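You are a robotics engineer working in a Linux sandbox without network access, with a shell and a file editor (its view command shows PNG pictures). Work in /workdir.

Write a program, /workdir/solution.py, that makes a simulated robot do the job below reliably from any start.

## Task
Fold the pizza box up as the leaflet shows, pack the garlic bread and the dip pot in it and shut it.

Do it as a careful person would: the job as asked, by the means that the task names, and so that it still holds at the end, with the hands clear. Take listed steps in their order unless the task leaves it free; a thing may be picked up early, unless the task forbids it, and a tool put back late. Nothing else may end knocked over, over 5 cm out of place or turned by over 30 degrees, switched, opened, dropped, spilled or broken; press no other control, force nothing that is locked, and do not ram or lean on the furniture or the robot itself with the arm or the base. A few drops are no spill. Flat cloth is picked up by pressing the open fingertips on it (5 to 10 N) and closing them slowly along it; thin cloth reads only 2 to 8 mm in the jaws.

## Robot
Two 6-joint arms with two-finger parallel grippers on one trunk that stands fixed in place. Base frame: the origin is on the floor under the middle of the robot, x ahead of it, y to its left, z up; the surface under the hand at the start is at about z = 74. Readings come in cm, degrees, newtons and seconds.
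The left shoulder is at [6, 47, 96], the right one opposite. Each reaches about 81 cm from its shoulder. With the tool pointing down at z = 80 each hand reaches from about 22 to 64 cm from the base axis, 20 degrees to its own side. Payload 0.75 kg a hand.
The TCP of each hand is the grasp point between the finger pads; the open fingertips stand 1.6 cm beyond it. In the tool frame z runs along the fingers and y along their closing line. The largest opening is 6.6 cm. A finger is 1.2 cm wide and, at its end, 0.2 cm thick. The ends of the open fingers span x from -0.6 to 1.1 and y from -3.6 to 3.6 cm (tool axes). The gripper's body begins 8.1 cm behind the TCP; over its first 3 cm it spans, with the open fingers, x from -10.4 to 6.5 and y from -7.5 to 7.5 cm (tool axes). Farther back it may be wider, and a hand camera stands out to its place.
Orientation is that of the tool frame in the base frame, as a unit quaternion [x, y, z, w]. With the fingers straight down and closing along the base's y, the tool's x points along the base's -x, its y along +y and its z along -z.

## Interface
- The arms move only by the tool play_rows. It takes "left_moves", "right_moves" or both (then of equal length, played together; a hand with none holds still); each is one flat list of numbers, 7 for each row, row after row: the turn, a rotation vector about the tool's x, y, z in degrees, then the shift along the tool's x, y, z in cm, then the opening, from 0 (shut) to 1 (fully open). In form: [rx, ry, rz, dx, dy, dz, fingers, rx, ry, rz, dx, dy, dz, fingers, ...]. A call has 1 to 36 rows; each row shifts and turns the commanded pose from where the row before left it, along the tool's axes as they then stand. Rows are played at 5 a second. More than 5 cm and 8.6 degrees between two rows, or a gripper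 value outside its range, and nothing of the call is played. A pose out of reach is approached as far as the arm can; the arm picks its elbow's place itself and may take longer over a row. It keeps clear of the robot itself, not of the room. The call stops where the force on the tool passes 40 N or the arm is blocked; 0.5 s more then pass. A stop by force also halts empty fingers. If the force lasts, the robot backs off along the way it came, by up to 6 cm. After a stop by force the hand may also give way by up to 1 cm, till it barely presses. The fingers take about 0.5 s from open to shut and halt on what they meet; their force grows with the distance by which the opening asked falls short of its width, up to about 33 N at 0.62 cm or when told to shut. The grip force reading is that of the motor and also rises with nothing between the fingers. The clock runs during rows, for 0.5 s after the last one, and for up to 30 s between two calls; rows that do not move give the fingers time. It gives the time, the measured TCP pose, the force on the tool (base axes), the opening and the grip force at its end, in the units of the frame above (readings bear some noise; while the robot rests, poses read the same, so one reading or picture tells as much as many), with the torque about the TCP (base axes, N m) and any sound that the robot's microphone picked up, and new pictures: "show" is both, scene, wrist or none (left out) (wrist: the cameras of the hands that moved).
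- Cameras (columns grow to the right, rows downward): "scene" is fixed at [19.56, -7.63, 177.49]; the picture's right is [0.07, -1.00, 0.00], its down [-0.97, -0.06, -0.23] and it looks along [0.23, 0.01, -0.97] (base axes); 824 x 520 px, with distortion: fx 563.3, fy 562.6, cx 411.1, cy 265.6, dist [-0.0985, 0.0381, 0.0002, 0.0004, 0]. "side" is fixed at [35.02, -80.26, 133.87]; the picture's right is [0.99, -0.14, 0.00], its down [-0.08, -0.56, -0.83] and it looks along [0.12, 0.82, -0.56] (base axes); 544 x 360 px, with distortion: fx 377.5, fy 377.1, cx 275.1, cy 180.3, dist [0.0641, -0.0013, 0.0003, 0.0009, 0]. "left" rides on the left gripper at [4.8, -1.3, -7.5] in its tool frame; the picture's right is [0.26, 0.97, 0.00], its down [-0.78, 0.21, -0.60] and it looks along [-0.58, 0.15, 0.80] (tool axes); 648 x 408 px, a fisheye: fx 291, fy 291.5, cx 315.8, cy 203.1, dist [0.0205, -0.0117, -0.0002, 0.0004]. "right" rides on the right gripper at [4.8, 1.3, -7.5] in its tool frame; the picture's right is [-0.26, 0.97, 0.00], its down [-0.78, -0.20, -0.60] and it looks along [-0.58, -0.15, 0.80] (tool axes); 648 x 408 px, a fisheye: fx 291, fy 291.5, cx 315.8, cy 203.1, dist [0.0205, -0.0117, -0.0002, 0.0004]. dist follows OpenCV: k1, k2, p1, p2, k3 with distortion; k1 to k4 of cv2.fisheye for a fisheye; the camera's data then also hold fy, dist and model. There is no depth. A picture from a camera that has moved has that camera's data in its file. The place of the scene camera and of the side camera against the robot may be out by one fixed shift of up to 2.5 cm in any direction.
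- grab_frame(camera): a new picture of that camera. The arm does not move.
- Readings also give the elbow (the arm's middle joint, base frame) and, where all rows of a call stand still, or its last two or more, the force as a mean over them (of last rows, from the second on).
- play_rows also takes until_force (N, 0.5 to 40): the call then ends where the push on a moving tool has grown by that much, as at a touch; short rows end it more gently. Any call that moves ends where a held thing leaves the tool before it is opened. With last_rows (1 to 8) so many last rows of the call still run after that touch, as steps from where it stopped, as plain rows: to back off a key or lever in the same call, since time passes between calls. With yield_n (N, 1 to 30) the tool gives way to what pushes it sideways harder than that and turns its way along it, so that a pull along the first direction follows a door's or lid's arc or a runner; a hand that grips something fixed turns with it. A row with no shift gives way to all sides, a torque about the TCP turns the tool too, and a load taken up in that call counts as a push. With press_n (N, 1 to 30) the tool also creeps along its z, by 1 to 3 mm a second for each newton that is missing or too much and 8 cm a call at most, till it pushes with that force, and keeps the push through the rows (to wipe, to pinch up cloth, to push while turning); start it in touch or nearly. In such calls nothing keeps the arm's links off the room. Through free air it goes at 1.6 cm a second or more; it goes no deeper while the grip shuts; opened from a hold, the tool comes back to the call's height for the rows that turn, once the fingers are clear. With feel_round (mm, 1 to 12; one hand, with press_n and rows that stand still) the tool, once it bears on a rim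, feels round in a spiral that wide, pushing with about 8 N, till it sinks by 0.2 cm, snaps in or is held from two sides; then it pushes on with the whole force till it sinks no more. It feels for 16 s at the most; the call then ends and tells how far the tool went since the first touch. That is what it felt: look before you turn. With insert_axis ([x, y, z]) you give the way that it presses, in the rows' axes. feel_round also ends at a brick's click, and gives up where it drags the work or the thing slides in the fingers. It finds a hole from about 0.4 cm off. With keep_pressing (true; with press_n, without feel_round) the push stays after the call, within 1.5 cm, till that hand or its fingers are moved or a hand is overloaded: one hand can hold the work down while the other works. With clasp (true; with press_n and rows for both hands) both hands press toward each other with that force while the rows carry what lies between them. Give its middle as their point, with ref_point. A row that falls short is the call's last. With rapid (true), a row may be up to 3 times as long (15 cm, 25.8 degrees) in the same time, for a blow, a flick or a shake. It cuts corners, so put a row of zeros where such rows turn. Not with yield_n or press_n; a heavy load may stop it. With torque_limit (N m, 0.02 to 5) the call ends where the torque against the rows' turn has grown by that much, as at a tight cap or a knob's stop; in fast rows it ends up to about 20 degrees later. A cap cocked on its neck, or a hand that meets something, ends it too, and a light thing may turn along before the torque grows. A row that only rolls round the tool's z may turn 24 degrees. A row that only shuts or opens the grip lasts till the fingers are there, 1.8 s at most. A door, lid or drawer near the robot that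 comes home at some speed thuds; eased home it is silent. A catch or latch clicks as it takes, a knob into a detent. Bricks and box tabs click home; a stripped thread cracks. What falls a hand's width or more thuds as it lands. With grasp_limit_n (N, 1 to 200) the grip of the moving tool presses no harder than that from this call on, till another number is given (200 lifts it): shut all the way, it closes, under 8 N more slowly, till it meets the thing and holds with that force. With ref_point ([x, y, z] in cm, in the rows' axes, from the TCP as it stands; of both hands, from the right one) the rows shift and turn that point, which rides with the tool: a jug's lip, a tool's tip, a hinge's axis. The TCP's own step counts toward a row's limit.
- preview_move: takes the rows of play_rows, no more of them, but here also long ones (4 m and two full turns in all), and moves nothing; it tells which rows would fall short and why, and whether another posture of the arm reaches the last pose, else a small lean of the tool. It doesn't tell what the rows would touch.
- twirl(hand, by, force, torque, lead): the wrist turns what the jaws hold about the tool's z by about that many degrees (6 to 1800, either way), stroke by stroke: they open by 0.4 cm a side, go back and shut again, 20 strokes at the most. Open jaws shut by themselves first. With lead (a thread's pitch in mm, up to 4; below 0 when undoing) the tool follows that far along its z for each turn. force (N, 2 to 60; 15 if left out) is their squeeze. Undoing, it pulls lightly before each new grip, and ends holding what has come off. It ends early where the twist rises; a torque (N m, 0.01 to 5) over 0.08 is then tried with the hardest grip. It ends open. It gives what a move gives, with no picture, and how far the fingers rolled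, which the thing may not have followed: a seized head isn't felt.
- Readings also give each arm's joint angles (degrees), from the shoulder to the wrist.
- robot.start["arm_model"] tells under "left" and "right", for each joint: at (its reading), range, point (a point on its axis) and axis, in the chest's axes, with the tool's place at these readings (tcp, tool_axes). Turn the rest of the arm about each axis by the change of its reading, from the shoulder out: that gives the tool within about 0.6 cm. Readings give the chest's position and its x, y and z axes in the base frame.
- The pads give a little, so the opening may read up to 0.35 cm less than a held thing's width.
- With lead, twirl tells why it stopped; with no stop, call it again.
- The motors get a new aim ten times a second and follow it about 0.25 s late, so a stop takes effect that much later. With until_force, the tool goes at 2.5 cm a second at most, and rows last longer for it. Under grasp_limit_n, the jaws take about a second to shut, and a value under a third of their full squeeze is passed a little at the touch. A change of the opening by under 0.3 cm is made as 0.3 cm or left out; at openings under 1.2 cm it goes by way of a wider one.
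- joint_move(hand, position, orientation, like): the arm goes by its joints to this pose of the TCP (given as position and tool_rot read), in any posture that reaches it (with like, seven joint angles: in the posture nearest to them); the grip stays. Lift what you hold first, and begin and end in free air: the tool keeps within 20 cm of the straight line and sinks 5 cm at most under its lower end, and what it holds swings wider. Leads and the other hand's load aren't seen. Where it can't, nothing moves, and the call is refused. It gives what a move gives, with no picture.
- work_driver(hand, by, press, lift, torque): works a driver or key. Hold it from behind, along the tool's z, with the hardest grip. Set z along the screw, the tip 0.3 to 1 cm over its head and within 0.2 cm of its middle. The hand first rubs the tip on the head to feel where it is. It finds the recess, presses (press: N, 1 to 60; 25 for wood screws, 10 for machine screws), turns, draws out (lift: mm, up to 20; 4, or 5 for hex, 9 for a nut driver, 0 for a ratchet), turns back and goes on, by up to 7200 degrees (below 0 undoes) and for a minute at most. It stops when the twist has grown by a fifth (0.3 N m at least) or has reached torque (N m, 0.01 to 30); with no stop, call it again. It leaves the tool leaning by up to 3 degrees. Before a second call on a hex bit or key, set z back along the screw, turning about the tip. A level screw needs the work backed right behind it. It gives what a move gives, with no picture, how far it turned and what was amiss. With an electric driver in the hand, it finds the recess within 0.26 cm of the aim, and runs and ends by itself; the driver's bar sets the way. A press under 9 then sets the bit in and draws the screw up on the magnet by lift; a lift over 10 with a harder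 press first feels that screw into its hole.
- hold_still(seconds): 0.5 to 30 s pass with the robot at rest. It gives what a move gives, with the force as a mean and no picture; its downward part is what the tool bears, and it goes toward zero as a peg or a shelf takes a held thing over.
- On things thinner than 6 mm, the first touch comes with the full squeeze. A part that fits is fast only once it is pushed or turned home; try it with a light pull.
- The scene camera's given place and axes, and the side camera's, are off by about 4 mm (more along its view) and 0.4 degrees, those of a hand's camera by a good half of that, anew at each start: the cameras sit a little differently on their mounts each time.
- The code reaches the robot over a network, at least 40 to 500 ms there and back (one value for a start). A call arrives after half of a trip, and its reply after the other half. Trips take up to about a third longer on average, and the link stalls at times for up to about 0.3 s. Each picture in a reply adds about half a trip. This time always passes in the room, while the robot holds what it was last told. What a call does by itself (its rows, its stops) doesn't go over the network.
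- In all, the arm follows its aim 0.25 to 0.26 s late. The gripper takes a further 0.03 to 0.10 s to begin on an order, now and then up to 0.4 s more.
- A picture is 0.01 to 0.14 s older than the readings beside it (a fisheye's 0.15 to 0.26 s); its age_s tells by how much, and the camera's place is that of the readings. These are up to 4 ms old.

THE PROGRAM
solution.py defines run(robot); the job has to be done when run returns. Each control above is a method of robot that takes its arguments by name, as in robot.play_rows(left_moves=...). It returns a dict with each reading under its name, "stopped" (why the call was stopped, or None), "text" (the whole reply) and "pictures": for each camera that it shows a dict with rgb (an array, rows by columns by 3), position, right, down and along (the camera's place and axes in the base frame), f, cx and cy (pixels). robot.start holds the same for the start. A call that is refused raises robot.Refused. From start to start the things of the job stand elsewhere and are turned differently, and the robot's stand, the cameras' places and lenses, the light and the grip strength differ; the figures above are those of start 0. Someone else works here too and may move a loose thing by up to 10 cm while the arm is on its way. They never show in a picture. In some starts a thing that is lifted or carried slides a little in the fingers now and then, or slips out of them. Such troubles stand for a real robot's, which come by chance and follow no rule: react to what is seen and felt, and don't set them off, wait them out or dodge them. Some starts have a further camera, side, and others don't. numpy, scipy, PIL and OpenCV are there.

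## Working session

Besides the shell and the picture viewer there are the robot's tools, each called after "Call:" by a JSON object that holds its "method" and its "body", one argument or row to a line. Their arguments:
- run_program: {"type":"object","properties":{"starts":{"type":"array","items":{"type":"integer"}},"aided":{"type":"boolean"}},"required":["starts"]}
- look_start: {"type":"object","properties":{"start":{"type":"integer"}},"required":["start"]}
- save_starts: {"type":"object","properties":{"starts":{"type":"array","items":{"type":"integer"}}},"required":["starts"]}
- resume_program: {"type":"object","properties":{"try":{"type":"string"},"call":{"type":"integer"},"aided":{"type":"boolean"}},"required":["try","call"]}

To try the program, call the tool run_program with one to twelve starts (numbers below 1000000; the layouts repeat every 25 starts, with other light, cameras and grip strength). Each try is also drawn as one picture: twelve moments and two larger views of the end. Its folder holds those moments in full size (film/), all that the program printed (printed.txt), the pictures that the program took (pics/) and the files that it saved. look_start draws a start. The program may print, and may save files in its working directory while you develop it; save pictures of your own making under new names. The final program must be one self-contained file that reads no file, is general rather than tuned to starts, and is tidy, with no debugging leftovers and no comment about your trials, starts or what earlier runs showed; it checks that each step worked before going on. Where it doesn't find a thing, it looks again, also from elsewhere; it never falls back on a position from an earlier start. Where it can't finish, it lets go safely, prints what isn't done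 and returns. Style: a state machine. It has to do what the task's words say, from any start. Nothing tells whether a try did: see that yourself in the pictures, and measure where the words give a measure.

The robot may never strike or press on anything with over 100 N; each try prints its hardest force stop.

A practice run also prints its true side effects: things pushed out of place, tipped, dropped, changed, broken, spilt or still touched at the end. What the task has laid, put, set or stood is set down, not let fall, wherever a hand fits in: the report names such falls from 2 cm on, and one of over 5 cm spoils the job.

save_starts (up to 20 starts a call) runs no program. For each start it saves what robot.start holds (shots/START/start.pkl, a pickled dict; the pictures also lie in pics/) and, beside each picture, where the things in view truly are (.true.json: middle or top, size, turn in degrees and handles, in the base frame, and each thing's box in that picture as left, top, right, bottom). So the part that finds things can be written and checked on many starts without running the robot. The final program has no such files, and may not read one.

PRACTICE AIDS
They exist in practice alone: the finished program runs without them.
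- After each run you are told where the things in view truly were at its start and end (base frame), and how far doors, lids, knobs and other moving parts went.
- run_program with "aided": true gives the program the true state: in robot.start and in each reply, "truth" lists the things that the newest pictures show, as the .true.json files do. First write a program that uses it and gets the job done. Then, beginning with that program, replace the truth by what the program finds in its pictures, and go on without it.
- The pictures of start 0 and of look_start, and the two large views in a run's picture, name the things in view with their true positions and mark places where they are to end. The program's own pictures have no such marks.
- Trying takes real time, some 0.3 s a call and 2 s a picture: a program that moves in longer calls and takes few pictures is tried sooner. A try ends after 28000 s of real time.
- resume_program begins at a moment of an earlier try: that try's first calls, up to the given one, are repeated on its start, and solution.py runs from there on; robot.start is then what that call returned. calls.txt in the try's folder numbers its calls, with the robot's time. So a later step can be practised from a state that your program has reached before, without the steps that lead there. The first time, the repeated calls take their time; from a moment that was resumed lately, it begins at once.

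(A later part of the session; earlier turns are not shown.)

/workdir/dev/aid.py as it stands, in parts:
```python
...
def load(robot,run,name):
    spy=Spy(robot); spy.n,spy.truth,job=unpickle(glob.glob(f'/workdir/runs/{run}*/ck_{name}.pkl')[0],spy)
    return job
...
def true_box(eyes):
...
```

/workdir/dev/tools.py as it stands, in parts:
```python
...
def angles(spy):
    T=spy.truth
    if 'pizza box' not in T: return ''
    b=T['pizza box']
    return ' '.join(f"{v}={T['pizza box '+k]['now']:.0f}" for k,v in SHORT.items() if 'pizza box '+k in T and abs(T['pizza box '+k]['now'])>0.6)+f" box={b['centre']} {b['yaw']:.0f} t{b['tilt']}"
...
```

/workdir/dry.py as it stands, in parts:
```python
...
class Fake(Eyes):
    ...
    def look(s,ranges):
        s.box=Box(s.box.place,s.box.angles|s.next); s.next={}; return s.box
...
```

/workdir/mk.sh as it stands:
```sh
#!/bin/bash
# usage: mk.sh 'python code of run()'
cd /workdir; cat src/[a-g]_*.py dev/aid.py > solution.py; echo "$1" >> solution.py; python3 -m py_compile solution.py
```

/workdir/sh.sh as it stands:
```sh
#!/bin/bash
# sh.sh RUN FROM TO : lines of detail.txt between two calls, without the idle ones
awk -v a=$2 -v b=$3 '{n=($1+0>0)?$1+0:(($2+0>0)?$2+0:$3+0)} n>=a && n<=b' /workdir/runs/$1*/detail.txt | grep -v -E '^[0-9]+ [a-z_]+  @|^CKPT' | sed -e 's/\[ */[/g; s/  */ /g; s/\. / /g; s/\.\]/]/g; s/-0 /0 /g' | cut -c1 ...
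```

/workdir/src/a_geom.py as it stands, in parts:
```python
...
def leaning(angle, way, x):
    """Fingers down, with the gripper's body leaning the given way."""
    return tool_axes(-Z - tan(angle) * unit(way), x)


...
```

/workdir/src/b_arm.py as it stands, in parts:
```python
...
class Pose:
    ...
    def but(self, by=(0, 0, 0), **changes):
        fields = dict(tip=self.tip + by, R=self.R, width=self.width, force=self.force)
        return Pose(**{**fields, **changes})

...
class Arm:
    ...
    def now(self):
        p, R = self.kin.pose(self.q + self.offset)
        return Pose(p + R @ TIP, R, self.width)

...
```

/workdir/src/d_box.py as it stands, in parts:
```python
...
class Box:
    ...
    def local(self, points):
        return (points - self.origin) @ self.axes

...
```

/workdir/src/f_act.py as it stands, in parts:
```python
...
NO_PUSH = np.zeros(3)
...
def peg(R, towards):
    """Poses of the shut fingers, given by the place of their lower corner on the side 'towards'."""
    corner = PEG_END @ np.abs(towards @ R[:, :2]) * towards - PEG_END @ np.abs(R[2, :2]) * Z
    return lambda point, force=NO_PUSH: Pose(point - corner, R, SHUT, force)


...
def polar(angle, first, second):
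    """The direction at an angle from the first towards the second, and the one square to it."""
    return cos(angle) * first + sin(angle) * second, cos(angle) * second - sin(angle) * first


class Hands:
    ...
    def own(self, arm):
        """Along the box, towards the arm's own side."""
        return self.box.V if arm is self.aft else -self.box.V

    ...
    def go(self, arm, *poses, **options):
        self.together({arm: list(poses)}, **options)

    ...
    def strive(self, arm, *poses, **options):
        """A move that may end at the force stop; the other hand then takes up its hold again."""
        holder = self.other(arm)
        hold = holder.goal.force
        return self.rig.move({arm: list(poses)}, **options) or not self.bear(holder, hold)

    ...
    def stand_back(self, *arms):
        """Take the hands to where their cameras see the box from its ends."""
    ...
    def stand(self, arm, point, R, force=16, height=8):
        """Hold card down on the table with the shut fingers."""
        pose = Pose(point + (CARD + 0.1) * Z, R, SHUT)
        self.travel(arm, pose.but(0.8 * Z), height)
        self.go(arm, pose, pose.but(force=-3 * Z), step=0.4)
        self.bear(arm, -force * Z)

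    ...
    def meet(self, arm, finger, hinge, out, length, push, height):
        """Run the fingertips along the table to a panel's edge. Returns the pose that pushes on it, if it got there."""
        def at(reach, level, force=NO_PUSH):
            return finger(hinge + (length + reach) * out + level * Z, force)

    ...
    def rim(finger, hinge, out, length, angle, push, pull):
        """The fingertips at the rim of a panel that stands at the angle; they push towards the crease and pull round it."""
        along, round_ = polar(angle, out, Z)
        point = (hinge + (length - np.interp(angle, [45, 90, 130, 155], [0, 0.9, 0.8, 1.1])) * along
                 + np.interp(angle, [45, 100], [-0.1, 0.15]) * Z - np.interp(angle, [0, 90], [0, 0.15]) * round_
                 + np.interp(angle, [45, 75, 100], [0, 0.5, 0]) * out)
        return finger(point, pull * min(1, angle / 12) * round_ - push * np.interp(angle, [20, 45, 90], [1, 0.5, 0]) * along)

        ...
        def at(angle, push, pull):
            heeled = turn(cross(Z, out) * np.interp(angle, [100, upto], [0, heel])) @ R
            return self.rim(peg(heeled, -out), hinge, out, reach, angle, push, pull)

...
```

Call:
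{"method": "run_program", "body": {
  "starts": [0,8,4,1],
  "aided": true
}}

```text
start 0: the program ran to its end; ended at 1206 s after 466 calls; force stops 8, the hardest at 40 N; side effects: none; picture: runs/100_start0/film.png
truly, at the start (base frame, cm): pizza box middle [40.5, -10.1, 74.1], turned 8.0 degrees; garlic bread middle [51.2, 33.2, 75.2], turned 118.0 degrees; pizza box inside top [40.5, -9.9, 74.3], turned 8.0 degrees; dip pot middle [52.6, -38.2, 75.1], turned -71.0 degrees; pizza box lid middle [37.2, 13.4, 74.1], turned to 0.0 degrees (shut 90.0, open 0.0); pizza box left front ear middle [30.7, -23.8, 74.1], turned to -0.0 degrees (shut 90.0, open 0.0); pizza box back wall middle [38.8, 1.9, 74.1], turned to -0.0 degrees (shut 90.0, open 0.0); pizza box left lid wing middle [26.6, 12.3, 74.1], turned to 0.0 degrees (shut 90.0, open 0.0); pizza box front wall middle [42.2, -22.1, 74.1], turned to -0.0 degrees (shut 90.0, open 0.0); pizza box wall top middle [42.6, -24.9, 74.1], turned to -0.0 degrees (shut 90.0, open 0.0); pizza box inner wall middle [43.0, -27.6, 74.1], turned to 0.0 degrees (shut 90.0, open 0.0); pizza box left back ear middle [27.3, 0.3, 74.1], turned to 0.0 degrees (shut 90.0, open 0.0); pizza box left side middle [29.0, -11.7, 74.1], turned to 0.0 degrees (shut 90.0, open 0.0); pizza box right lid wing middle [47.7, 15.2, 74.1], turned to 0.0 degrees (shut 90.0, open 0.0); pizza box lid flap middle [35.7, 24.5, 74.1], turned to 0.0 degrees (shut 90.0, open 0.0); pizza box right back ear middle [50.3, 3.5, 74.1], turned to 0.0 degrees (shut 90.0, open 0.0)
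truly, at the end (base frame, cm): pizza box middle [41.2, -2.8, 74.1], turned -5.0 degrees; garlic bread middle [38.5, -3.2, 75.5], turned 84.0 degrees; pizza box inside top [41.2, -2.6, 74.3], turned -5.0 degrees; dip pot middle [44.0, -6.9, 75.4], turned 25.0 degrees; pizza box left front ear middle [34.2, -11.5, 76.5], turned to 89.6 degrees (shut 90.0, open 0.0); pizza box wall top middle [40.3, -12.1, 79.0], turned to 91.8 degrees (shut 90.0, open 0.0); pizza box front wall middle [40.3, -12.4, 76.6], turned to 89.4 degrees (shut 90.0, open 0.0); pizza box inner wall middle [40.4, -11.7, 76.6], turned to 87.4 degrees (shut 90.0, open 0.0); pizza box right front ear middle [46.5, -12.6, 76.5], turned to 89.6 degrees (shut 90.0, open 0.0); pizza box left side middle [32.2, -1.9, 76.6], turned to 91.6 degrees (shut 90.0, open 0.0); pizza box lid flap middle [41.7, 2.5, 96.4], turned to 42.4 degrees (shut 90.0, open 0.0); pizza box left lid wing middle [33.7, 5.9, 86.5], turned to 101.8 degrees (shut 90.0, open 0.0); pizza box lid middle [42.1, 7.0, 86.8], turned to 55.4 degrees (shut 90.0, open 0.0); pizza box right side middle [50.3, -3.6, 76.6], turned to 91.6 degrees (shut 90.0, open 0.0); pizza box left back ear middle [35.8, 7.2, 76.5], turned to 88.4 degrees (shut 90.0, open 0.0); pizza box right lid wing middle [50.2, 4.3, 86.5], turned to 101.9 degrees (shut 90.0, open 0.0)
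truly, parts that move: pizza box lid turns from 90 (shut) to 0 (open) degrees: 0 at the start, -1.1 to 90.8 on the way, 55.4 at the end; pizza box left front ear turns from 90 (shut) to 0 (open) degrees: -0 at the start, -41.7 to 143.3 on the way, 89.6 at the end; pizza box back wall turns from 90 (shut) to 0 (open) degrees: -0 at the start, -2.2 to 90.5 on the way, 52.5 at the end; pizza box left lid wing turns from 90 (shut) to 0 (open) degrees: 0 at the start, 0 to 172 on the way, 101.8 at the end; pizza box front wall turns from 90 (shut) to 0 (open) degrees: -0 at the start, -0 to 90.9 on the way, 89.4 at the end; pizza box wall top turns from 90 (shut) to 0 (open) degrees: -0 at the start, -0 to 118.5 on the way, 91.8 at the end; pizza box inner wall turns from 90 (shut) to 0 (open) degrees: 0 at the start, -0.3 to 108.9 on the way, 87.4 at the end; pizza box left back ear turns from 90 (shut) to 0 (open) degrees: 0 at the start, -35.3 to 141.5 on the way, 88.4 at the end
position 43 40,-9,-8 40,-8,-15 | 
sides 48 p1 p12 S p0 p0 p0 p0 ! p0 p0 p0 p0 ! p0 p0 p0 p0 39,-8,-18 p0 p0 p0 p0 ! p0 p0 p0 p0 39,-9,-18 ! p0 p0 ! p0 p0 | fs=91 ffe=-37 fbe=-37
sides: the near side does not come up
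sides 201 ! p0 p0 p0 S | ns=88 nfe=-20 nbe=-7
ears 223 F F F F | nfe=84 nbe=82 ffe=83 fbe=85
hook 266 p6 S | front=9 top=69
front_wall 294  | front=90 top=83 inner=96 nfe=90 ffe=90
back_wall 315 p4 | back=33 lid=8
wings 329 F F | back=0 lid=3 nw=49 fw=42
crease_wings 350 S S | top=91 inner=88 nw=102 fw=102
back_wall 378  | back=35
flap 389 F F | back=27 flap=47
pack 402  | 
shut 424  | back=53 lid=56
shut: the lid does not stay shut
shut 448  | back=69 nbe=118 nw=110 fbe=121 fw=109
shut: the robot stopped
shut 457  | nbe=126 fbe=126
shut: the robot stopped

start 8: the program ran to its end; ended at 840 s after 304 calls; force stops 0; side effects: none; picture: runs/100_start8/film.png
truly, at the start (base frame, cm): pizza box middle [43.6, 6.7, 74.1], turned 178.0 degrees; garlic bread middle [45.6, 40.9, 75.2], turned -121.0 degrees; pizza box inside top [43.6, 6.5, 74.3], turned 178.0 degrees; dip pot middle [56.0, -35.7, 75.1], turned 123.0 degrees; pizza box right front ear middle [32.4, 19.3, 74.1], turned to -0.0 degrees (shut 90.0, open 0.0); pizza box front wall middle [44.0, 18.8, 74.1], turned to -0.0 degrees (shut 90.0, open 0.0); pizza box wall top middle [44.1, 21.6, 74.1], turned to -0.0 degrees (shut 90.0, open 0.0); pizza box inner wall middle [44.2, 24.3, 74.1], turned to 0.0 degrees (shut 90.0, open 0.0); pizza box right side middle [32.0, 7.1, 74.1], turned to 0.0 degrees (shut 90.0, open 0.0); pizza box right back ear middle [31.6, -5.0, 74.1], turned to 0.0 degrees (shut 90.0, open 0.0); pizza box left front ear middle [55.6, 18.5, 74.1], turned to -0.0 degrees (shut 90.0, open 0.0); pizza box right lid wing middle [32.2, -17.0, 74.1], turned to 0.0 degrees (shut 90.0, open 0.0); pizza box back wall middle [43.2, -5.4, 74.1], turned to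 -0.0 degrees (shut 90.0, open 0.0); pizza box lid middle [42.8, -17.0, 74.1], turned to 0.0 degrees (shut 90.0, open 0.0); pizza box left side middle [55.2, 6.3, 74.1], turned to 0.0 degrees (shut 90.0, open 0.0); pizza box left back ear middle [54.8, -5.8, 74.1], turned to 0.0 degrees (shut 90.0, open 0.0)
truly, at the end (base frame, cm): pizza box middle [38.4, 2.2, 74.1], turned 179.0 degrees; garlic bread middle [35.6, 2.0, 75.5], turned 89.0 degrees; pizza box inside top [38.4, 2.0, 74.3], turned 179.0 degrees; dip pot middle [41.5, -2.0, 75.4], turned -124.0 degrees; pizza box right front ear middle [32.4, 11.7, 76.6], turned to 89.6 degrees (shut 90.0, open 0.0); pizza box wall top middle [38.6, 11.6, 79.0], turned to 94.5 degrees (shut 90.0, open 0.0); pizza box front wall middle [38.6, 11.9, 76.6], turned to 89.5 degrees (shut 90.0, open 0.0); pizza box inner wall middle [38.6, 11.2, 76.6], turned to 85.4 degrees (shut 90.0, open 0.0); pizza box lid flap middle [38.6, 10.8, 76.4], turned to 84.5 degrees (shut 90.0, open 0.0); pizza box left front ear middle [44.8, 11.4, 76.6], turned to 89.6 degrees (shut 90.0, open 0.0); pizza box right side middle [29.2, 2.4, 76.6], turned to 89.7 degrees (shut 90.0, open 0.0); pizza box right lid wing middle [30.0, 2.0, 76.8], turned to 101.2 degrees (shut 90.0, open 0.0); pizza box lid middle [38.4, 1.5, 78.7], turned to 94.5 degrees (shut 90.0, open 0.0); pizza box right back ear middle [31.7, -7.0, 76.6], turned to 89.4 degrees (shut 90.0, open 0.0); pizza box back wall middle [38.1, -7.5, 76.6], turned to 87.6 degrees (shut 90.0, open 0.0); pizza box left back ear middle [44.5, -7.3, 76.6], turned to 89.5 degrees (shut 90.0, open 0.0)
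truly, parts that move: pizza box right front ear turns from 90 (shut) to 0 (open) degrees: -0 at the start, -39.3 to 145.9 on the way, 89.6 at the end; pizza box front wall turns from 90 (shut) to 0 (open) degrees: -0 at the start, -0.1 to 90.8 on the way, 89.5 at the end; pizza box wall top turns from 90 (shut) to 0 (open) degrees: -0 at the start, -0.7 to 121.6 on the way, 94.5 at the end; pizza box inner wall turns from 90 (shut) to 0 (open) degrees: 0 at the start, -0.4 to 107.3 on the way, 85.4 at the end; pizza box right side turns from 90 (shut) to 0 (open) degrees: 0 at the start, 0 to 149.3 on the way, 89.7 at the end; pizza box right back ear turns from 90 (shut) to 0 (open) degrees: 0 at the start, -34.9 to 146 on the way, 89.4 at the end; pizza box left front ear turns from 90 (shut) to 0 (open) degrees: -0 at the start, -72.4 to 139 on the way, 89.6 at the end; pizza box right lid wing turns from 90 (shut) to 0 (open) degrees: 0 at the start, 0 to 172 on the way, 101.2 at the end
position 41 42,9,194 41,9,194 40,8,195 40,8,196 | 
sides 50 p6 p15 S p0 S | ns=88 nfe=-19 nbe=-7 fs=92 ffe=-38 fbe=-38
ears 80 F F F F | nfe=86 nbe=84 fs=86 ffe=82 fbe=86
hook 123 p8 S | front=10 top=70
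front_wall 149  | front=90 top=83 inner=96 fs=92 ffe=90
back_wall 174 p4 | back=33 lid=8
wings 188 F F | back=0 lid=3 nw=46 fw=42
crease_wings 210 S S | top=93 inner=86 nw=102 fw=102
back_wall 238  | back=34
flap 249 F F | back=27 flap=47
pack 262  | 
shut 284  | back=88 lid=94 flap=84

start 4: the program ran to its end; ended at 992 s after 390 calls; force stops 5, the hardest at 48 N; side effects: none; picture: runs/100_start4/film.png
truly, at the start (base frame, cm): pizza box middle [39.6, -22.9, 74.1], turned 29.0 degrees; garlic bread middle [31.7, 26.7, 75.2], turned 151.0 degrees; pizza box inside top [39.6, -22.7, 74.3], turned 29.0 degrees; dip pot middle [54.8, -51.4, 75.1], turned 17.0 degrees; pizza box lid middle [28.2, -2.1, 74.1], turned to -0.0 degrees (shut 90.0, open 0.0); pizza box right lid wing middle [37.3, 3.3, 74.1], turned to 0.0 degrees (shut 90.0, open 0.0); pizza box lid flap middle [22.8, 7.7, 74.1], turned to 0.0 degrees (shut 90.0, open 0.0); pizza box left lid wing middle [18.7, -6.9, 74.1], turned to 0.0 degrees (shut 90.0, open 0.0); pizza box back wall middle [33.8, -12.2, 74.1], turned to -0.0 degrees (shut 90.0, open 0.0); pizza box right back ear middle [44.0, -6.7, 74.1], turned to 0.0 degrees (shut 90.0, open 0.0); pizza box left back ear middle [23.7, -17.9, 74.1], turned to 0.0 degrees (shut 90.0, open 0.0); pizza box right side middle [49.8, -17.3, 74.1], turned to 0.0 degrees (shut 90.0, open 0.0); pizza box left side middle [29.5, -28.5, 74.1], turned to 0.0 degrees (shut 90.0, open 0.0); pizza box front wall middle [45.5, -33.5, 74.1], turned to -0.0 degrees (shut 90.0, open 0.0); pizza box right front ear middle [55.7, -28.0, 74.1], turned to -0.0 degrees (shut 90.0, open 0.0); pizza box left front ear middle [35.4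, -39.2, 74.1], turned to -0.0 degrees (shut 90.0, open 0.0)
truly, at the end (base frame, cm): pizza box middle [38.3, -1.4, 74.1], turned 2.0 degrees; garlic bread middle [36.3, -0.2, 75.5], turned 92.0 degrees; pizza box inside top [38.3, -1.2, 74.3], turned 2.0 degrees; dip pot middle [41.9, -4.8, 75.4], turned 123.0 degrees; pizza box left front ear middle [32.5, -10.9, 76.6], turned to 89.6 degrees (shut 90.0, open 0.0); pizza box wall top middle [38.7, -10.7, 79.0], turned to 92.8 degrees (shut 90.0, open 0.0); pizza box front wall middle [38.7, -11.0, 76.6], turned to 89.5 degrees (shut 90.0, open 0.0); pizza box inner wall middle [38.7, -10.4, 76.6], turned to 87.7 degrees (shut 90.0, open 0.0); pizza box lid flap middle [38.7, -9.9, 76.4], turned to 83.8 degrees (shut 90.0, open 0.0); pizza box right front ear middle [44.9, -10.4, 76.6], turned to 89.6 degrees (shut 90.0, open 0.0); pizza box left side middle [29.2, -1.7, 76.6], turned to 90.1 degrees (shut 90.0, open 0.0); pizza box left back ear middle [31.6, 7.7, 76.6], turned to 89.4 degrees (shut 90.0, open 0.0); pizza box left lid wing middle [30.0, -1.3, 76.8], turned to 101.1 degrees (shut 90.0, open 0.0); pizza box back wall middle [38.0, 8.4, 76.6], turned to 87.6 degrees (shut 90.0, open 0.0); pizza box lid middle [38.3, -0.7, 78.7], turned to 94.5 degrees (shut 90.0, open 0.0); pizza box right back ear middle [44.4, 8.2, 76.6], turned to 89.4 degrees (shut 90.0, open 0.0)
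truly, parts that move: pizza box lid turns from 90 (shut) to 0 (open) degrees: -0 at the start, -0.9 to 94.5 on the way, 94.5 at the end; pizza box right lid wing turns from 90 (shut) to 0 (open) degrees: 0 at the start, 0 to 172 on the way, 101.3 at the end; pizza box lid flap turns from 90 (shut) to 0 (open) degrees: 0 at the start, 0 to 105.1 on the way, 83.8 at the end; pizza box left lid wing turns from 90 (shut) to 0 (open) degrees: 0 at the start, 0 to 172 on the way, 101.1 at the end; pizza box back wall turns from 90 (shut) to 0 (open) degrees: -0 at the start, -1.9 to 90.5 on the way, 87.6 at the end; pizza box right back ear turns from 90 (shut) to 0 (open) degrees: 0 at the start, -70.4 to 144.7 on the way, 89.4 at the end; pizza box left back ear turns from 90 (shut) to 0 (open) degrees: 0 at the start, -34.2 to 146.2 on the way, 89.4 at the end; pizza box right side turns from 90 (shut) to 0 (open) degrees: 0 at the start, 0 to 158.4 on the way, 90 at the end
position 29 40,-17,7 41,-11,-14 40,-9,-17 | 
sides 36 p2 p13 S ! p0 p0 p0 p0 p0 p0 p0 p0 39,-9,-18 p0 p0 p0 S | ns=88 nfe=-20 nbe=-7 fs=91 ffe=-36 fbe=-36
ears 119 F F F | nfe=86 nbe=86 fbe=138
ears: a pose is out of reach
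ears 149 F F | ffe=84 fbe=85
hook 170 p1 p8 S | front=10 top=68
front_wall 201  | front=91 top=76 nfe=98 ffe=96
front_wall: the robot stopped
front_wall 216  | top=83 inner=96 nfe=90 ffe=90
back_wall 237 p3 | back=35
wings 251 F F | back=0 nw=50 fw=42
crease_wings 272 S S | top=91 inner=88 nw=102 fw=102
back_wall 300  | back=37
flap 311 F F | back=29 lid=5 flap=48
pack 324  | 
pack: the robot stopped
pack 346  | 
shut 357  | back=88 lid=94 flap=86
shut: the robot stopped
shut 376  | 
shut: the robot stopped
shut 383  | 
shut: the robot stopped

start 1: the program ran to its end; ended at 525 s after 219 calls; force stops 3, the hardest at 50 N; side effects: none; picture: runs/100_start1/film.png
truly, at the start (base frame, cm): pizza box middle [38.6, -1.4, 74.1], turned 7.0 degrees; garlic bread middle [56.6, 39.3, 75.2], turned 115.0 degrees; pizza box inside top [38.5, -1.2, 74.3], turned 7.0 degrees; dip pot middle [41.4, -38.5, 75.1], turned 73.0 degrees; pizza box back wall middle [37.0, 10.6, 74.1], turned to -0.0 degrees (shut 90.0, open 0.0); pizza box left back ear middle [25.5, 9.0, 74.1], turned to 0.0 degrees (shut 90.0, open 0.0); pizza box lid middle [35.5, 22.1, 74.1], turned to 0.0 degrees (shut 90.0, open 0.0); pizza box left lid wing middle [24.9, 21.1, 74.1], turned to 0.0 degrees (shut 90.0, open 0.0); pizza box right back ear middle [48.5, 12.1, 74.1], turned to 0.0 degrees (shut 90.0, open 0.0); pizza box left side middle [27.0, -2.9, 74.1], turned to 0.0 degrees (shut 90.0, open 0.0); pizza box left front ear middle [28.7, -15.1, 74.1], turned to -0.0 degrees (shut 90.0, open 0.0); pizza box right lid wing middle [46.0, 23.8, 74.1], turned to 0.0 degrees (shut 90.0, open 0.0); pizza box front wall middle [40.1, -13.4, 74.1], turned to -0.0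 degrees (shut 90.0, open 0.0); pizza box wall top middle [40.5, -16.2, 74.1], turned to -0.0 degrees (shut 90.0, open 0.0); pizza box inner wall middle [40.9, -18.9, 74.1], turned to 0.0 degrees (shut 90.0, open 0.0); pizza box right side middle [50.1, 0.1, 74.1], turned to 0.0 degrees (shut 90.0, open 0.0)
truly, at the end (base frame, cm): pizza box middle [34.2, 6.2, 74.1], turned -1.0 degrees; garlic bread middle [56.3, 49.0, 75.2], turned -180.0 degrees; pizza box inside top [34.2, 6.4, 74.3], turned -1.0 degrees; dip pot middle [56.3, -48.5, 75.1], turned 58.0 degrees; pizza box lid middle [34.5, 30.0, 74.1], turned to -0.0 degrees (shut 90.0, open 0.0); pizza box left lid wing middle [23.9, 30.4, 74.2], turned to 0.0 degrees (shut 90.0, open 0.0); pizza box lid flap middle [34.6, 41.1, 74.2], turned to 0.0 degrees (shut 90.0, open 0.0); pizza box left back ear middle [27.9, 15.8, 76.6], turned to 86.5 degrees (shut 90.0, open 0.0); pizza box back wall middle [34.3, 18.4, 74.1], turned to 0.0 degrees (shut 90.0, open 0.0); pizza box right lid wing middle [45.1, 30.2, 74.2], turned to 0.1 degrees (shut 90.0, open 0.0); pizza box wall top middle [34.0, -6.2, 78.3], turned to 69.7 degrees (shut 90.0, open 0.0); pizza box inner wall middle [34.1, -4.7, 80.6], turned to 1.4 degrees (shut 90.0, open 0.0); pizza box right back ear middle [40.7, 15.6, 76.6], turned to 87.7 degrees (shut 90.0, open 0.0); pizza box front wall middle [34.1, -4.9, 76.1], turned to 52.3 degrees (shut 90.0, open 0.0); pizza box left front ear middle [27.8, -3.2, 76.7], turned to 86.5 degrees (shut 90.0, open 0.0); pizza box right front ear middle [40.3, -3.3, 76.6], turned to 87.6 degrees (shut 90.0, open 0.0)
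truly, parts that move: pizza box back wall turns from 90 (shut) to 0 (open) degrees: -0 at the start, -1 to 1.6 on the way, 0 at the end; pizza box left back ear turns from 90 (shut) to 0 (open) degrees: 0 at the start, -45 to 147.5 on the way, 86.5 at the end; pizza box lid turns from 90 (shut) to 0 (open) degrees: 0 at the start, -0.2 to 0.2 on the way, -0 at the end; pizza box left lid wing turns from 90 (shut) to 0 (open) degrees: 0 at the start, 0 to 0.1 on the way, 0 at the end; pizza box right back ear turns from 90 (shut) to 0 (open) degrees: 0 at the start, -72.6 to 149.6 on the way, 87.7 at the end; pizza box left side turns from 90 (shut) to 0 (open) degrees: 0 at the start, 0 to 151.8 on the way, 88.9 at the end; pizza box left front ear turns from 90 (shut) to 0 (open) degrees: -0 at the start, -48.8 to 145.7 on the way, 86.5 at the end; pizza box right lid wing turns from 90 (shut) to 0 (open) degrees: 0 at the start, 0 to 0.1 on the way, 0.1 at the end
position 42 40,-7,-12 40,-8,-16 | 
sides 47 p3 p12 S p0 p0 p0 p0 p0 p0 p0 p0 S | ns=89 nfe=-24 nbe=-23 fs=92 ffe=-38 fbe=-38
ears 109 F F F F | nfe=85 nbe=87 ffe=84 fbe=88
hook 153 p2 p8 S | front=10 top=69
front_wall 182  | front=91 nfe=99 ffe=99
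front_wall: the robot stopped
front_wall 196  | top=96 nfe=90 ffe=90
front_wall: the robot stopped
front_wall 208  | top=88
front_wall: the robot stopped
```

```bash
cd /workdir; ./sh.sh 100_start0 60 100 | head -32; echo; ./sh.sh 100_start0 424 448; echo; ./sh.sh 100_start4 324 376
```

```text
61 meet r[0.2 -0.2 0.1] F24 d52p50 l[0 0 -0] F24 d53p27 @39.8,-8.7,-15
62 sweep r[0.2 0.1 0.5] F23 d45p40 l[0.1 0 0 ] F23 d53p27 fs=142 ffe=-13 fbe=-12 @39.8,-8.7,-15
63 dwelt fs=159 ffe=-72 fbe=-72 @39.8,-8.8,-15
64 sweep r[0.1 -0.2 -0.2] F22 d50p52 fs=92 ffe=-38 fbe=-38 @39.8,-8.8,-15
67 stand r[0 0.2 0.2] F9 d51p52 @39.4,-8.1,-15
71 meet l[-0.2 -0.3 0.2] F24 d45p33 r[0 0 0] F23 d51p51 @39.4,-8.1,-15
72 pry l[0.5 0.1 -0.1] F18 d44p34 r[0 0 -0] F24 d50p51 @39.5,-8.1,-15
75 meet l[-0.2 -0.1 0.2] F20 d45p33 r[0.1 0 0 ] F24 d50p51 @39.5,-8.1,-15
76 pry l[0.4 0.1 -0.3] F19 d44p34 r[0.1 0 0.1] F26 d50p51 @39.6,-8.2,-15
79 meet l[-0.2 -0.1 0.1] F30 d45p33 r[0 0 -0] F24 d50p51 @39.6,-8.2,-15
80 pry l[0.6 0.1 0 ] F17 d45p35 r[0 0 -0.1] F23 d50p51 @39.7,-8.2,-15
83 meet l[-0.3 -0.1 0.2] F22 d45p33 r[0 0 -0] F21 d50p51 @39.7,-8.2,-15
84 pry l[0.5 0.1 -0.1] F18 d45p34 r[0 0 0] F22 d51p51 @39.7,-8.2,-15
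87 stand r[-0.2 -0.1 0.2] F14 d50p50 @39.0,-8.6,-16
 STOP 91 stopped in row 7 (left hand): the force on the tool passed its limit at 40 N (the readings are from after the 
92 meet l[0 0 -0] F4 d45p34 r[-0.1 0 0 ] F17 d50p50 @39.0,-8.5,-16
93 pry l[0.7 -0.2 1 ] F17 d45p34 @39.0,-8.5,-16
96 meet l[-0.2 -0.2 0.3] F26 d45p33 r[0 -0.1 -0.1] F16 d50p50 @39.0,-8.6,-16
97 pry l[0.6 0 0.9] F18 d44p34 r[0.2 -0.2 0 ] F17 d50p50 @39.3,-8.8,-15
100 meet l[-0.2 -0.3 0.2] F20 d46p34 r[0 -0.1 0 ] F20 d50p50 @39.3,-8.8,-15

426 shut r[-0.3 -0.1 0 ] F14 d39p44 @39.0,-1.5,2
428 shut l[-0.3 0.1 -0.1] F11 d32p54 @39.0,-1.5,2
429 shut l[0.3 -0.3 0.4] F17 d43p33 back=90 lid=65 nbe=90 fbe=90 @39.0,-1.4,2
430 tuck l[0.3 0 0.1] F16 d44p33 lid=71 @39.0,-1.4,2
435 tuck r[0 -0.1 -0.4] F21 d45p41 lid=66 flap=105 @39.1,-1.8,2
436 tuck r[0 0.2 -0.2] F7 d45p40 l[0.6 -0.3 0.9] F16 d44p33 back=89 lid=69 flap=109 @39.2,-1.9,2
437 tuck r[-0.1 0.1 -0.5] F7 d45p40 l[0.5 -0.3 1.2] F22 d44p32 @39.2,-1.9,2
438 tuck r[-0.1 0 -0.6] F5 d45p40 l[0.5 -0.4 1.6] F32 d44p32 flap=108 @39.1,-1.9,2
439 tuck r[-0.1 0 -0.6] F5 d45p40 l[0.6 -0.4 1.9] F35 d44p32 @39.1,-1.9,2
440 tuck r[-0.3 0.3 -0.1] F19 d43p40 back=86 lid=81 flap=79 @38.9,-2.2,1
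441 tuck l[0.3 -0.4 1.2] F29 d44p31 @38.9,-2.2,1
442 dwelt lid=91 flap=17 @38.7,-1.7,1
443 tuck l[0.1 -0.1 0.6] F16 d43p34 lid=86 flap=42 @38.7,-1.8,1
444 stand_back back=53 lid=56 nbe=87 @38.7,-1.8,1
446 recover l[0 0.1 0.2] F9 d25p40 r[0.1 -0.2 0.2] F16 d26p26 @38.7,-1.8,1
447 recover l[0 0.1 0.2] F8 d26p54 r[-0.1 -0.1 0.2] F12 d26p38 @38.7,-1.8,1

329 carry r[0 0.2 0 ] F6 d46p40 @38.0,-1.7,3
330 carry r[-0.1 0.1 -0.2] F8 d46p40 w4.6 @38.0,-1.7,3
331 carry r[-0.1 0.1 -0.2] F10 d46p40 w4.6 @38.0,-1.7,3
333 carry r[0.1 0 0.2] F7 d53p55 w4.6 @38.0,-1.7,3
334 carry r[0.3 0 0.2] F9 d53p63 w5.8 @38.0,-1.7,3
340 carry l[-0.3 0 0 ] F9 d47p41 @38.0,-1.7,3
341 carry l[-0.3 -0.4 0 ] F12 d47p41 w4.8 @38.0,-1.7,3
342 carry l[-0.3 -0.4 0 ] F13 d47p41 w4.8 @38.0,-1.7,3
 STOP 343 stopped in row 6 (left hand): the held thing left the tool; the commanded pose is now the measured one
344 recover l[0.6 0.2 0.7] F11 d50p62 w4.1 @38.0,-1.7,3
345 recover l[0.4 0.4 0.2] F10 d51p70 w4.1 r[0 0 -0.5] F10 d27p39 @38.0,-1.7,3
351 carry l[0 0 0.1] F11 d48p42 @38.0,-1.7,3
352 carry l[0 -0.1 0 ] F8 d48p42 w4.6 @38.0,-1.7,3
353 carry l[0 -0.1 0 ] F7 d48p42 w4.5 @38.0,-1.7,3
355 carry l[0.4 0.5 -0.1] F8 d52p48 w4.5 @38.0,-1.7,3
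356 carry l[0.4 0.2 -0.6] F9 d53p58 w5.7 @37.7,-1.7,3
359 shut r[-0.1 0 0 ] F15 d39p45 @37.7,-1.7,3
360 shut lid=5 @37.7,-1.6,3
361 shut l[0.2 0 0 ] F12 d30p51 back=30 @37.7,-1.6,3
362 shut l[0.4 -0.1 0.2] F16 d42p29 back=90 lid=65 nbe=90 fbe=90 @37.7,-1.6,3
363 tuck l[0.5 0.1 0 ] F17 d43p29 lid=72 @37.7,-1.6,3
368 tuck r[0.1 -0.1 -0.1] F19 d44p42 lid=67 flap=102 @37.8,-1.9,3
369 tuck r[0 0.3 0 ] F7 d44p41 l[0.6 0 0.5] F17 d43p29 back=87 lid=76 flap=105 @37.8,-2.0,3
370 tuck r[-0.1 0.1 -0.2] F5 d44p41 l[0.6 -0.1 0.8] F24 d43p29 @37.8,-2.0,3
371 tuck r[0 0 -0.3] F6 d44p41 l[0.6 -0.1 0.8] F29 d43p28 lid=81 flap=102 @37.8,-2.0,3
372 tuck r[0 0 -0.3] F6 d44p41 l[0.6 0 0.7] F31 d43p28 lid=84 flap=99 @37.8,-1.8,3
 STOP 373 stopped in row 3 (left hand): the force on the tool passed its limit at 40 N (the readings are from after the 
373 tuck r[0 0 0] F15 d44p41 back=88 lid=94 flap=86 @37.7,-1.5,3
374 recover l[0.1 0 0.1] F7 d43p28 r[0.1 0.1 0.1] F7 d44p41 @37.7,-1.5,3
375 recover l[0.2 -0.2 0.3] F16 d41p32 r[0.5 0.4 0.2] F18 d43p48 @37.6,-1.4,3
```

```bash
cd /workdir && ./sh.sh 100_start1 182 219; echo; ./sh.sh 100_start4 135 150;  ./sh.sh 100_start4 201 237; echo; ./sh.sh 100_start8 149 174;  ./sh.sh 100_start8 284 304
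```

```text
182 sweep r[0.1 0.2 0.1] F17 d38p36 front=10 top=69 inner=2 nfe=86 ffe=84 @34.9,3.8,-1
184 stand l[-0.1 0.1 -0.1] F9 d41p28 @34.4,4.3,-1
187 raise_front r[0.1 0.3 0.7] F15 d39p35 front=51 @34.4,4.3,-1
188 raise_front r[0.2 0.6 0.8] F18 d41p35 front=90 ns=88 nfe=90 ffe=91 @34.4,4.3,-1
189 dwelt nfe=92 ffe=92 @34.4,4.3,-1
190 raise_front r[0.1 0.2 0.2] F16 d38p35 front=48 nfe=86 ffe=85 @34.4,4.3,-1
192 roll_over r[0.1 0.3 1.2] F37 d42p34 w3.4 front=91 nfe=110 ffe=110 @34.4,4.4,-1
 STOP 193 stopped in row 10 (right hand): the force on the tool passed its limit at 40 N (the readings are from after th
193 roll_over r[0 0 0] F8 d46p38 w4.4 nfe=99 ffe=99 @34.5,4.4,-1
194 recover l[0 0 0] F10 d41p28 r[0 0.1 0.1] F3 d46p38 w4.9 front=89 top=68 nfe=91 ffe=91 @34.5,4.4,-1
195 recover l[0.2 -0.3 0.7] F16 d39p33 r[0.2 0.5 1.4] F18 d45p43 w4.8 front=52 top=70 nfe=86 ffe=85 @34.5,5.0,-1
198 stand l[0 0.1 0 ] F12 d39p27 @34.5,5.0,-1
201 roll_over r[0.1 0.8 1.5] F19 d43p35 w3.3 front=90 top=76 nfe=96 ffe=95 @34.5,5.0,-1
202 roll_over r[0.2 1 1.9] F27 d47p39 w4.8 top=89 ns=89 @34.5,5.0,-1
203 roll_over r[0.2 1 2.1] F30 d52p58 w4.1 top=92 fs=90 @34.5,5.0,-1
204 roll_over r[0.3 1.2 3.4] F38 d51p57 w3.0 top=96 ns=91 @34.5,5.0,-1
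 STOP 205 stopped in row 3 (right hand): the force on the tool passed its limit at 47 N (the readings are from after the
205 roll_over r[0 0 0] F2 d51p57 w4.0 front=88 nfe=90 ffe=90 @34.5,5.0,-1
206 recover l[0.1 0 0 ] F4 d39p27 r[0.1 -0.1 0 ] F13 d51p57 w2.9 top=90 @34.5,5.0,-1
207 recover l[0.3 -0.1 0.3] F16 d38p32 r[0.7 -0.1 0.8] F10 d52p64 w2.9 front=52 top=70 ns=89 nfe=87 ffe=88 @34.5,5.3,-1
210 stand l[0 0.2 0 ] F18 d39p27 @34.6,5.2,-1
213 roll_over r[0.1 0.5 1.3] F32 d43p35 w3.3 front=91 top=74 nfe=97 ffe=97 @34.6,5.2,-1
214 roll_over r[0.2 0.5 1.8] F38 d47p41 w4.7 top=85 nfe=102 ffe=102 @34.6,5.2,-1
215 roll_over r[0.3 0.7 2.2] F36 d52p59 w4.2 inner=3 @34.6,5.2,-1
 STOP 216 stopped in row 5 (right hand): the force on the tool passed its limit at 50 N (the readings are from after the
216 roll_over r[0 0 0] F6 d51p59 w3.6 front=89 top=88 nfe=94 ffe=90 @34.6,5.2,-1
217 recover l[0 0 -0] F10 d39p27 r[0 0 0] F6 d51p59 w3.0 front=90 top=87 @34.6,5.2,-1
218 recover l[0.1 0.1 0 ] F17 d38p33 r[0.3 0.3 0.5] F10 d52p66 w3.0 front=52 top=70 inner=1 nfe=86 ffe=88 @34.6,5.8,-1

135 fork r[0.3 0.1 0.3] F22 d48p50 w0.8 nfe=145 @40.0,-0.9,-3
137 fork r[0.1 0 0.3] F20 d47p54 w2.4 nfe=86 @40.3,-0.7,-1
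138 fold_ear r[0.2 0 0.2] F10 d47p61 w2.4 @40.3,-0.7,-1
139 let_go l[-0.1 0 0 ] F10 d42p36 w3.0 @40.3,-0.7,-1
142 haul r[-0.2 0.1 -0.3] F5 d54p53 w0.2 fs=89 @40.0,-0.6,-1
 TEXT 146 left hand out of reach, approached as far as the arm can: row 2 (row 2: the arm would meet the other arm; short by 0.3 cm and 6.0 degrees)
146 fork l[0 0 0] F28 d55p67 w0.8 fbe=138 @34.0,-0.1,-11
147 recover r[0.2 0.5 1.3] F21 d47p36 w2.7 fs=88 fbe=116 @34.4,-1.3,-13
148 recover l[0.5 0.6 -0.2] F9 d56p74 w0.8 r[0.1 0.5 1.2] F19 d46p41 w2.7 fs=76 fbe=115 @35.7,-1.4,-11
149 stand_back fbe=71 @35.7,1.0,-0
150 haul fs=78 @35.7,1.0,-0
201 sweep r[0 0.1 -0.2] F17 d38p38 front=10 top=68 inner=2 ffe=84 @36.0,2.2,-0
203 stand l[-0.1 -0.1 0.2] F23 d42p28 @36.0,2.3,-0
206 raise_front r[0.1 0.2 0.5] F13 d39p38 front=49 @36.0,2.2,-0
207 raise_front r[0 0.3 0.3] F18 d41p37 front=90 top=66 ns=86 nfe=94 fs=87 ffe=93 @36.0,2.3,-0
208 dwelt nfe=95 @36.0,2.3,-0
209 raise_front r[0 0.2 -0.2] F17 d38p38 front=51 nfe=86 ffe=85 @36.0,2.2,-1
211 roll_over r[0.1 0.5 1 ] F23 d42p37 w3.2 front=91 top=71 nfe=97 ffe=96 @36.1,2.2,-0
212 roll_over r[0.2 0.6 1.7] F40 d46p39 w4.7 top=74 @36.1,2.2,-0
 STOP 213 stopped in row 4 (right hand): the force on the tool passed its limit at 40 N (the readings are from after the
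213 roll_over r[0 0 0] F12 d46p41 w4.7 top=76 @36.1,2.2,-0
214 recover l[0 0.1 0 ] F10 d42p29 r[0 0 -0.1] F21 d46p40 w4.4 @36.1,2.3,-0
215 recover l[0.5 -0.5 0.8] F16 d41p34 r[0.2 -0.1 -1.1] F18 d46p46 w4.4 front=52 top=68 nfe=86 ffe=85 @36.1,2.6,-0
218 stand l[0 0 0.2] F21 d42p28 @36.3,2.4,-0
221 roll_over r[0.1 0 0 ] F23 d42p37 w3.4 front=91 top=66 nfe=94 ffe=93 @36.3,2.4,-0
222 roll_over r[0.1 -0.1 -0.5] F21 d46p39 w4.8 top=90 inner=6 ns=89 fs=89 @36.3,2.4,-0
223 roll_over r[0.3 -0.1 -0.4] F26 d50p55 w4.1 top=99 inner=22 ns=91 fs=91 @36.3,2.4,-0
 STOP 224 stopped in row 6 (right hand): the held thing left the tool; the commanded pose is now the measured one
225 roll_over r[0.5 -0.1 -0.1] F10 d50p54 w2.7 inner=52 nfe=91 ffe=90 @36.4,2.4,-0
226 roll_over r[0.5 0.1 0.5] F13 d50p52 w3.1 @36.4,2.4,-0
227 work_tabs_home r[0.6 -0.3 0.3] F18 d50p53 w2.4 top=97 inner=62 @36.5,2.5,0
228 work_tabs_home r[0.6 -0.1 0.4] F19 d48p46 w2.1 front=89 top=90 inner=72 @36.5,2.5,0
229 work_tabs_home r[0.6 -0.3 0.2] F15 d46p38 w1.3 top=71 inner=102 @36.5,2.5,0
230 work_tabs_home r[0.6 -0.1 0.4] F16 d48p46 w1.2 @36.5,2.5,0
231 work_tabs_home r[0.7 -0.2 0.4] F22 d50p57 w0.9 front=90 top=73 inner=107 @36.5,2.5,0
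232 work_tabs_home r[0.6 0 0.3] F24 d48p46 w0.9 @36.5,2.5,0
233 work_tabs_home r[0.5 0.1 0.2] F30 d46p36 w1.2 @36.4,2.3,0
 SOUND 234 heard: click, click
234 work_tabs_home r[0.4 -0.4 0.2] F20 d48p46 w0.9 top=81 inner=99 @36.3,2.2,0
235 work_tabs_home r[0.5 -0.3 0.2] F24 d49p51 w0.8 @36.3,2.2,0
236 let_go r[0.5 -0.1 -0.3] F9 d49p58 w3.0 top=83 inner=96 @36.3,2.2,0

149 sweep l[-0.1 0.1 -0.1] F18 d37p37 front=10 top=70 inner=2 ffe=82 @35.4,-2.7,181
151 stand r[0.2 -0.3 0.1] F18 d42p28 @35.4,-2.8,181
154 raise_front l[0.2 0.2 0.8] F12 d39p36 front=51 fs=86 ffe=84 @35.5,-2.9,181
155 raise_front l[0 0.6 0.8] F21 d41p36 front=91 top=69 nfe=95 ffe=97 @35.5,-2.9,181
156 dwelt nfe=97 @35.5,-2.9,181
157 raise_front l[0.2 0 0.3] F16 d38p37 front=51 nfe=86 ffe=84 @35.5,-2.9,181
159 roll_over l[0.2 0 0.2] F26 d42p36 w3.4 front=91 top=67 nfe=96 ffe=96 @35.6,-2.9,181
160 roll_over l[0.2 -0.1 0 ] F25 d46p39 w4.7 top=86 inner=8 ns=89 nfe=97 fs=89 @35.6,-2.9,181
161 roll_over l[0.2 0 0 ] F23 d50p56 w4.1 top=98 inner=22 ns=92 nfe=94 fs=92 ffe=94 @35.6,-2.9,181
162 roll_over l[0.1 -0.1 0 ] F12 d49p53 w2.7 inner=52 nfe=92 ffe=92 @35.6,-2.9,181
163 roll_over l[0.2 0 0.4] F22 d50p52 w3.1 inner=53 @35.6,-2.9,181
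164 work_tabs_home l[0.3 -0.2 0.3] F22 d50p53 w2.5 front=89 top=97 inner=62 nfe=90 ffe=90 @35.6,-2.9,181
165 work_tabs_home l[0.3 -0.4 0.3] F19 d48p46 w1.8 top=80 inner=87 @35.7,-2.9,180
166 work_tabs_home l[0.3 -0.3 0.2] F27 d46p37 w1.2 top=70 inner=107 @35.6,-2.9,181
167 work_tabs_home l[0.2 -0.2 0.3] F23 d48p46 w1.0 @35.6,-2.8,181
168 work_tabs_home l[0.2 -0.2 0.4] F26 d50p58 w0.9 front=90 top=77 inner=104 @35.6,-2.8,181
169 work_tabs_home l[0.2 -0.1 0.2] F26 d48p46 w0.9 @35.6,-2.8,181
170 work_tabs_home l[0.1 -0.1 0.1] F29 d45p36 w1.2 inner=102 @35.5,-2.6,180
 SOUND 171 heard: click, click
171 work_tabs_home l[0 -0.6 0 ] F25 d48p46 w0.8 top=82 inner=98 @35.4,-2.5,180
172 work_tabs_home l[0.1 -0.4 0 ] F33 d49p51 w0.8 @35.4,-2.5,180
173 let_go l[-0.2 0.3 0 ] F9 d49p58 w3.0 top=83 inner=96 @35.4,-2.5,180
286 shut l[-0.1 0.1 -0.1] F14 d39p44 @38.3,1.8,178
288 shut r[-0.3 -0.1 0.1] F7 d31p52 back=28 @38.3,1.8,178
289 shut r[0.1 0 0.1] F14 d43p31 back=90 lid=66 nbe=90 fbe=90 @38.4,1.7,178
290 tuck r[0 0.2 -0.2] F17 d44p32 lid=72 @38.4,1.7,178
294 tuck l[-0.1 -0.3 -0.4] F19 d44p42 lid=68 flap=102 @38.5,2.0,178
295 tuck l[-0.1 0 -0.3] F6 d44p40 r[0.3 -0.1 0.5] F21 d44p31 lid=71 flap=106 @38.5,2.1,178
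296 tuck l[0 -0.1 -0.4] F5 d44p40 r[0.3 -0.2 0.8] F28 d44p31 flap=105 @38.5,2.1,178
297 tuck l[0 -0.3 -0.5] F6 d44p40 r[0.3 -0.3 1 ] F35 d44p31 lid=73 flap=104 @38.6,2.1,178
298 tuck l[-0.1 -0.3 -0.7] F6 d44p40 r[0.3 -0.3 1.3] F40 d44p31 @38.6,2.1,178
299 tuck l[-0.2 0.2 0 ] F20 d42p40 back=88 lid=94 flap=84 @38.5,2.0,179
300 tuck r[0.2 0.1 -0.2] F23 d44p30 @38.5,2.0,179
302 tuck r[0.4 -0.2 0.1] F17 d44p32 @38.5,2.0,179
```

```bash
cd /workdir && ./sh.sh 100_start8 62 76 | head; cat > /tmp/e.py <<'E'
def run(robot):
    global PICS; PICS=False
    s=load(robot,'100_start0','sides2'); spy=s.rig.robot
    def tr():
        T=spy.truth; return f"{true_box(s.eyes).angles['near side']:.0f}/{T['pizza box']['centre'][2]-74.15:.2f}/{arm.now().tip[2]-74:.1f}/{s.box.local(arm.now().tip)[0]+14.04:.1f}/{true_box(s.eyes).place[0]-s.box.place[0]:.1f}"
    for hu,push in ((0,12),(-4.5,12),(-4.5,15)):
        box=s.look(); v=3; arm,holder=s.aft,s.fore; out=-box.U
        s.stand(holder, box.at(hu, v), leaning(31, polar(40, s.own(holder), box.U)[0], -box.U), 17)
        box=s.look(); f=peg(leaning(25,s.own(arm),-box.U),-out); hinge=box.at(-9.17,v+.7)
        first=s.meet(arm,f,hinge,out,4.87,push,8); L=[tr()]
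        if first:
            s.strive(arm,first,first); L.append(tr())
            for a in (3,6,9,12,15,18,22,27): s.strive(arm,s.rim(f,hinge,out,4.87,a,push,8)); L.append(tr())
        s.go(arm,arm.goal.but(2*out,force=NO_PUSH)); L.append(tr()); print(hu,push,*L); s.stand_back()
        if s.look().angles['near side']>4: break
E
./mk.sh "$(cat /tmp/e.py)"
```

```text
63 meet l[0 0.1 0.2] F23 d51p50 r[0 -0.1 0 ] F32 d54p29 @40.2,8.8,196
64 sweep l[0.1 0.1 0.8] F25 d45p41 r[0.1 -0.1 -0.1] F30 d54p29 fs=142 ffe=-12 fbe=-12 @40.2,8.8,196
65 dwelt fs=159 ffe=-72 fbe=-72 @40.3,8.8,196
66 sweep l[0.3 0 0.1] F19 d50p51 fs=92 ffe=-38 fbe=-38 @40.3,8.8,196
69 stand l[0.2 0.4 0.3] F25 d51p52 @40.0,8.0,197
73 meet r[-0.1 -0.3 0.2] F29 d46p34 l[0.1 0 0 ] F23 d51p52 @40.0,8.0,197
74 pry r[0.6 0.2 0.1] F18 d45p35 l[0.2 -0.1 0 ] F24 d51p52 ns=6 @40.2,8.1,197
76 meet r[-0.4 -0.1 -0.2] F24 d43p32 l[0.2 -0.1 0 ] F25 d51p52 ns=4 @40.2,8.1,197
```

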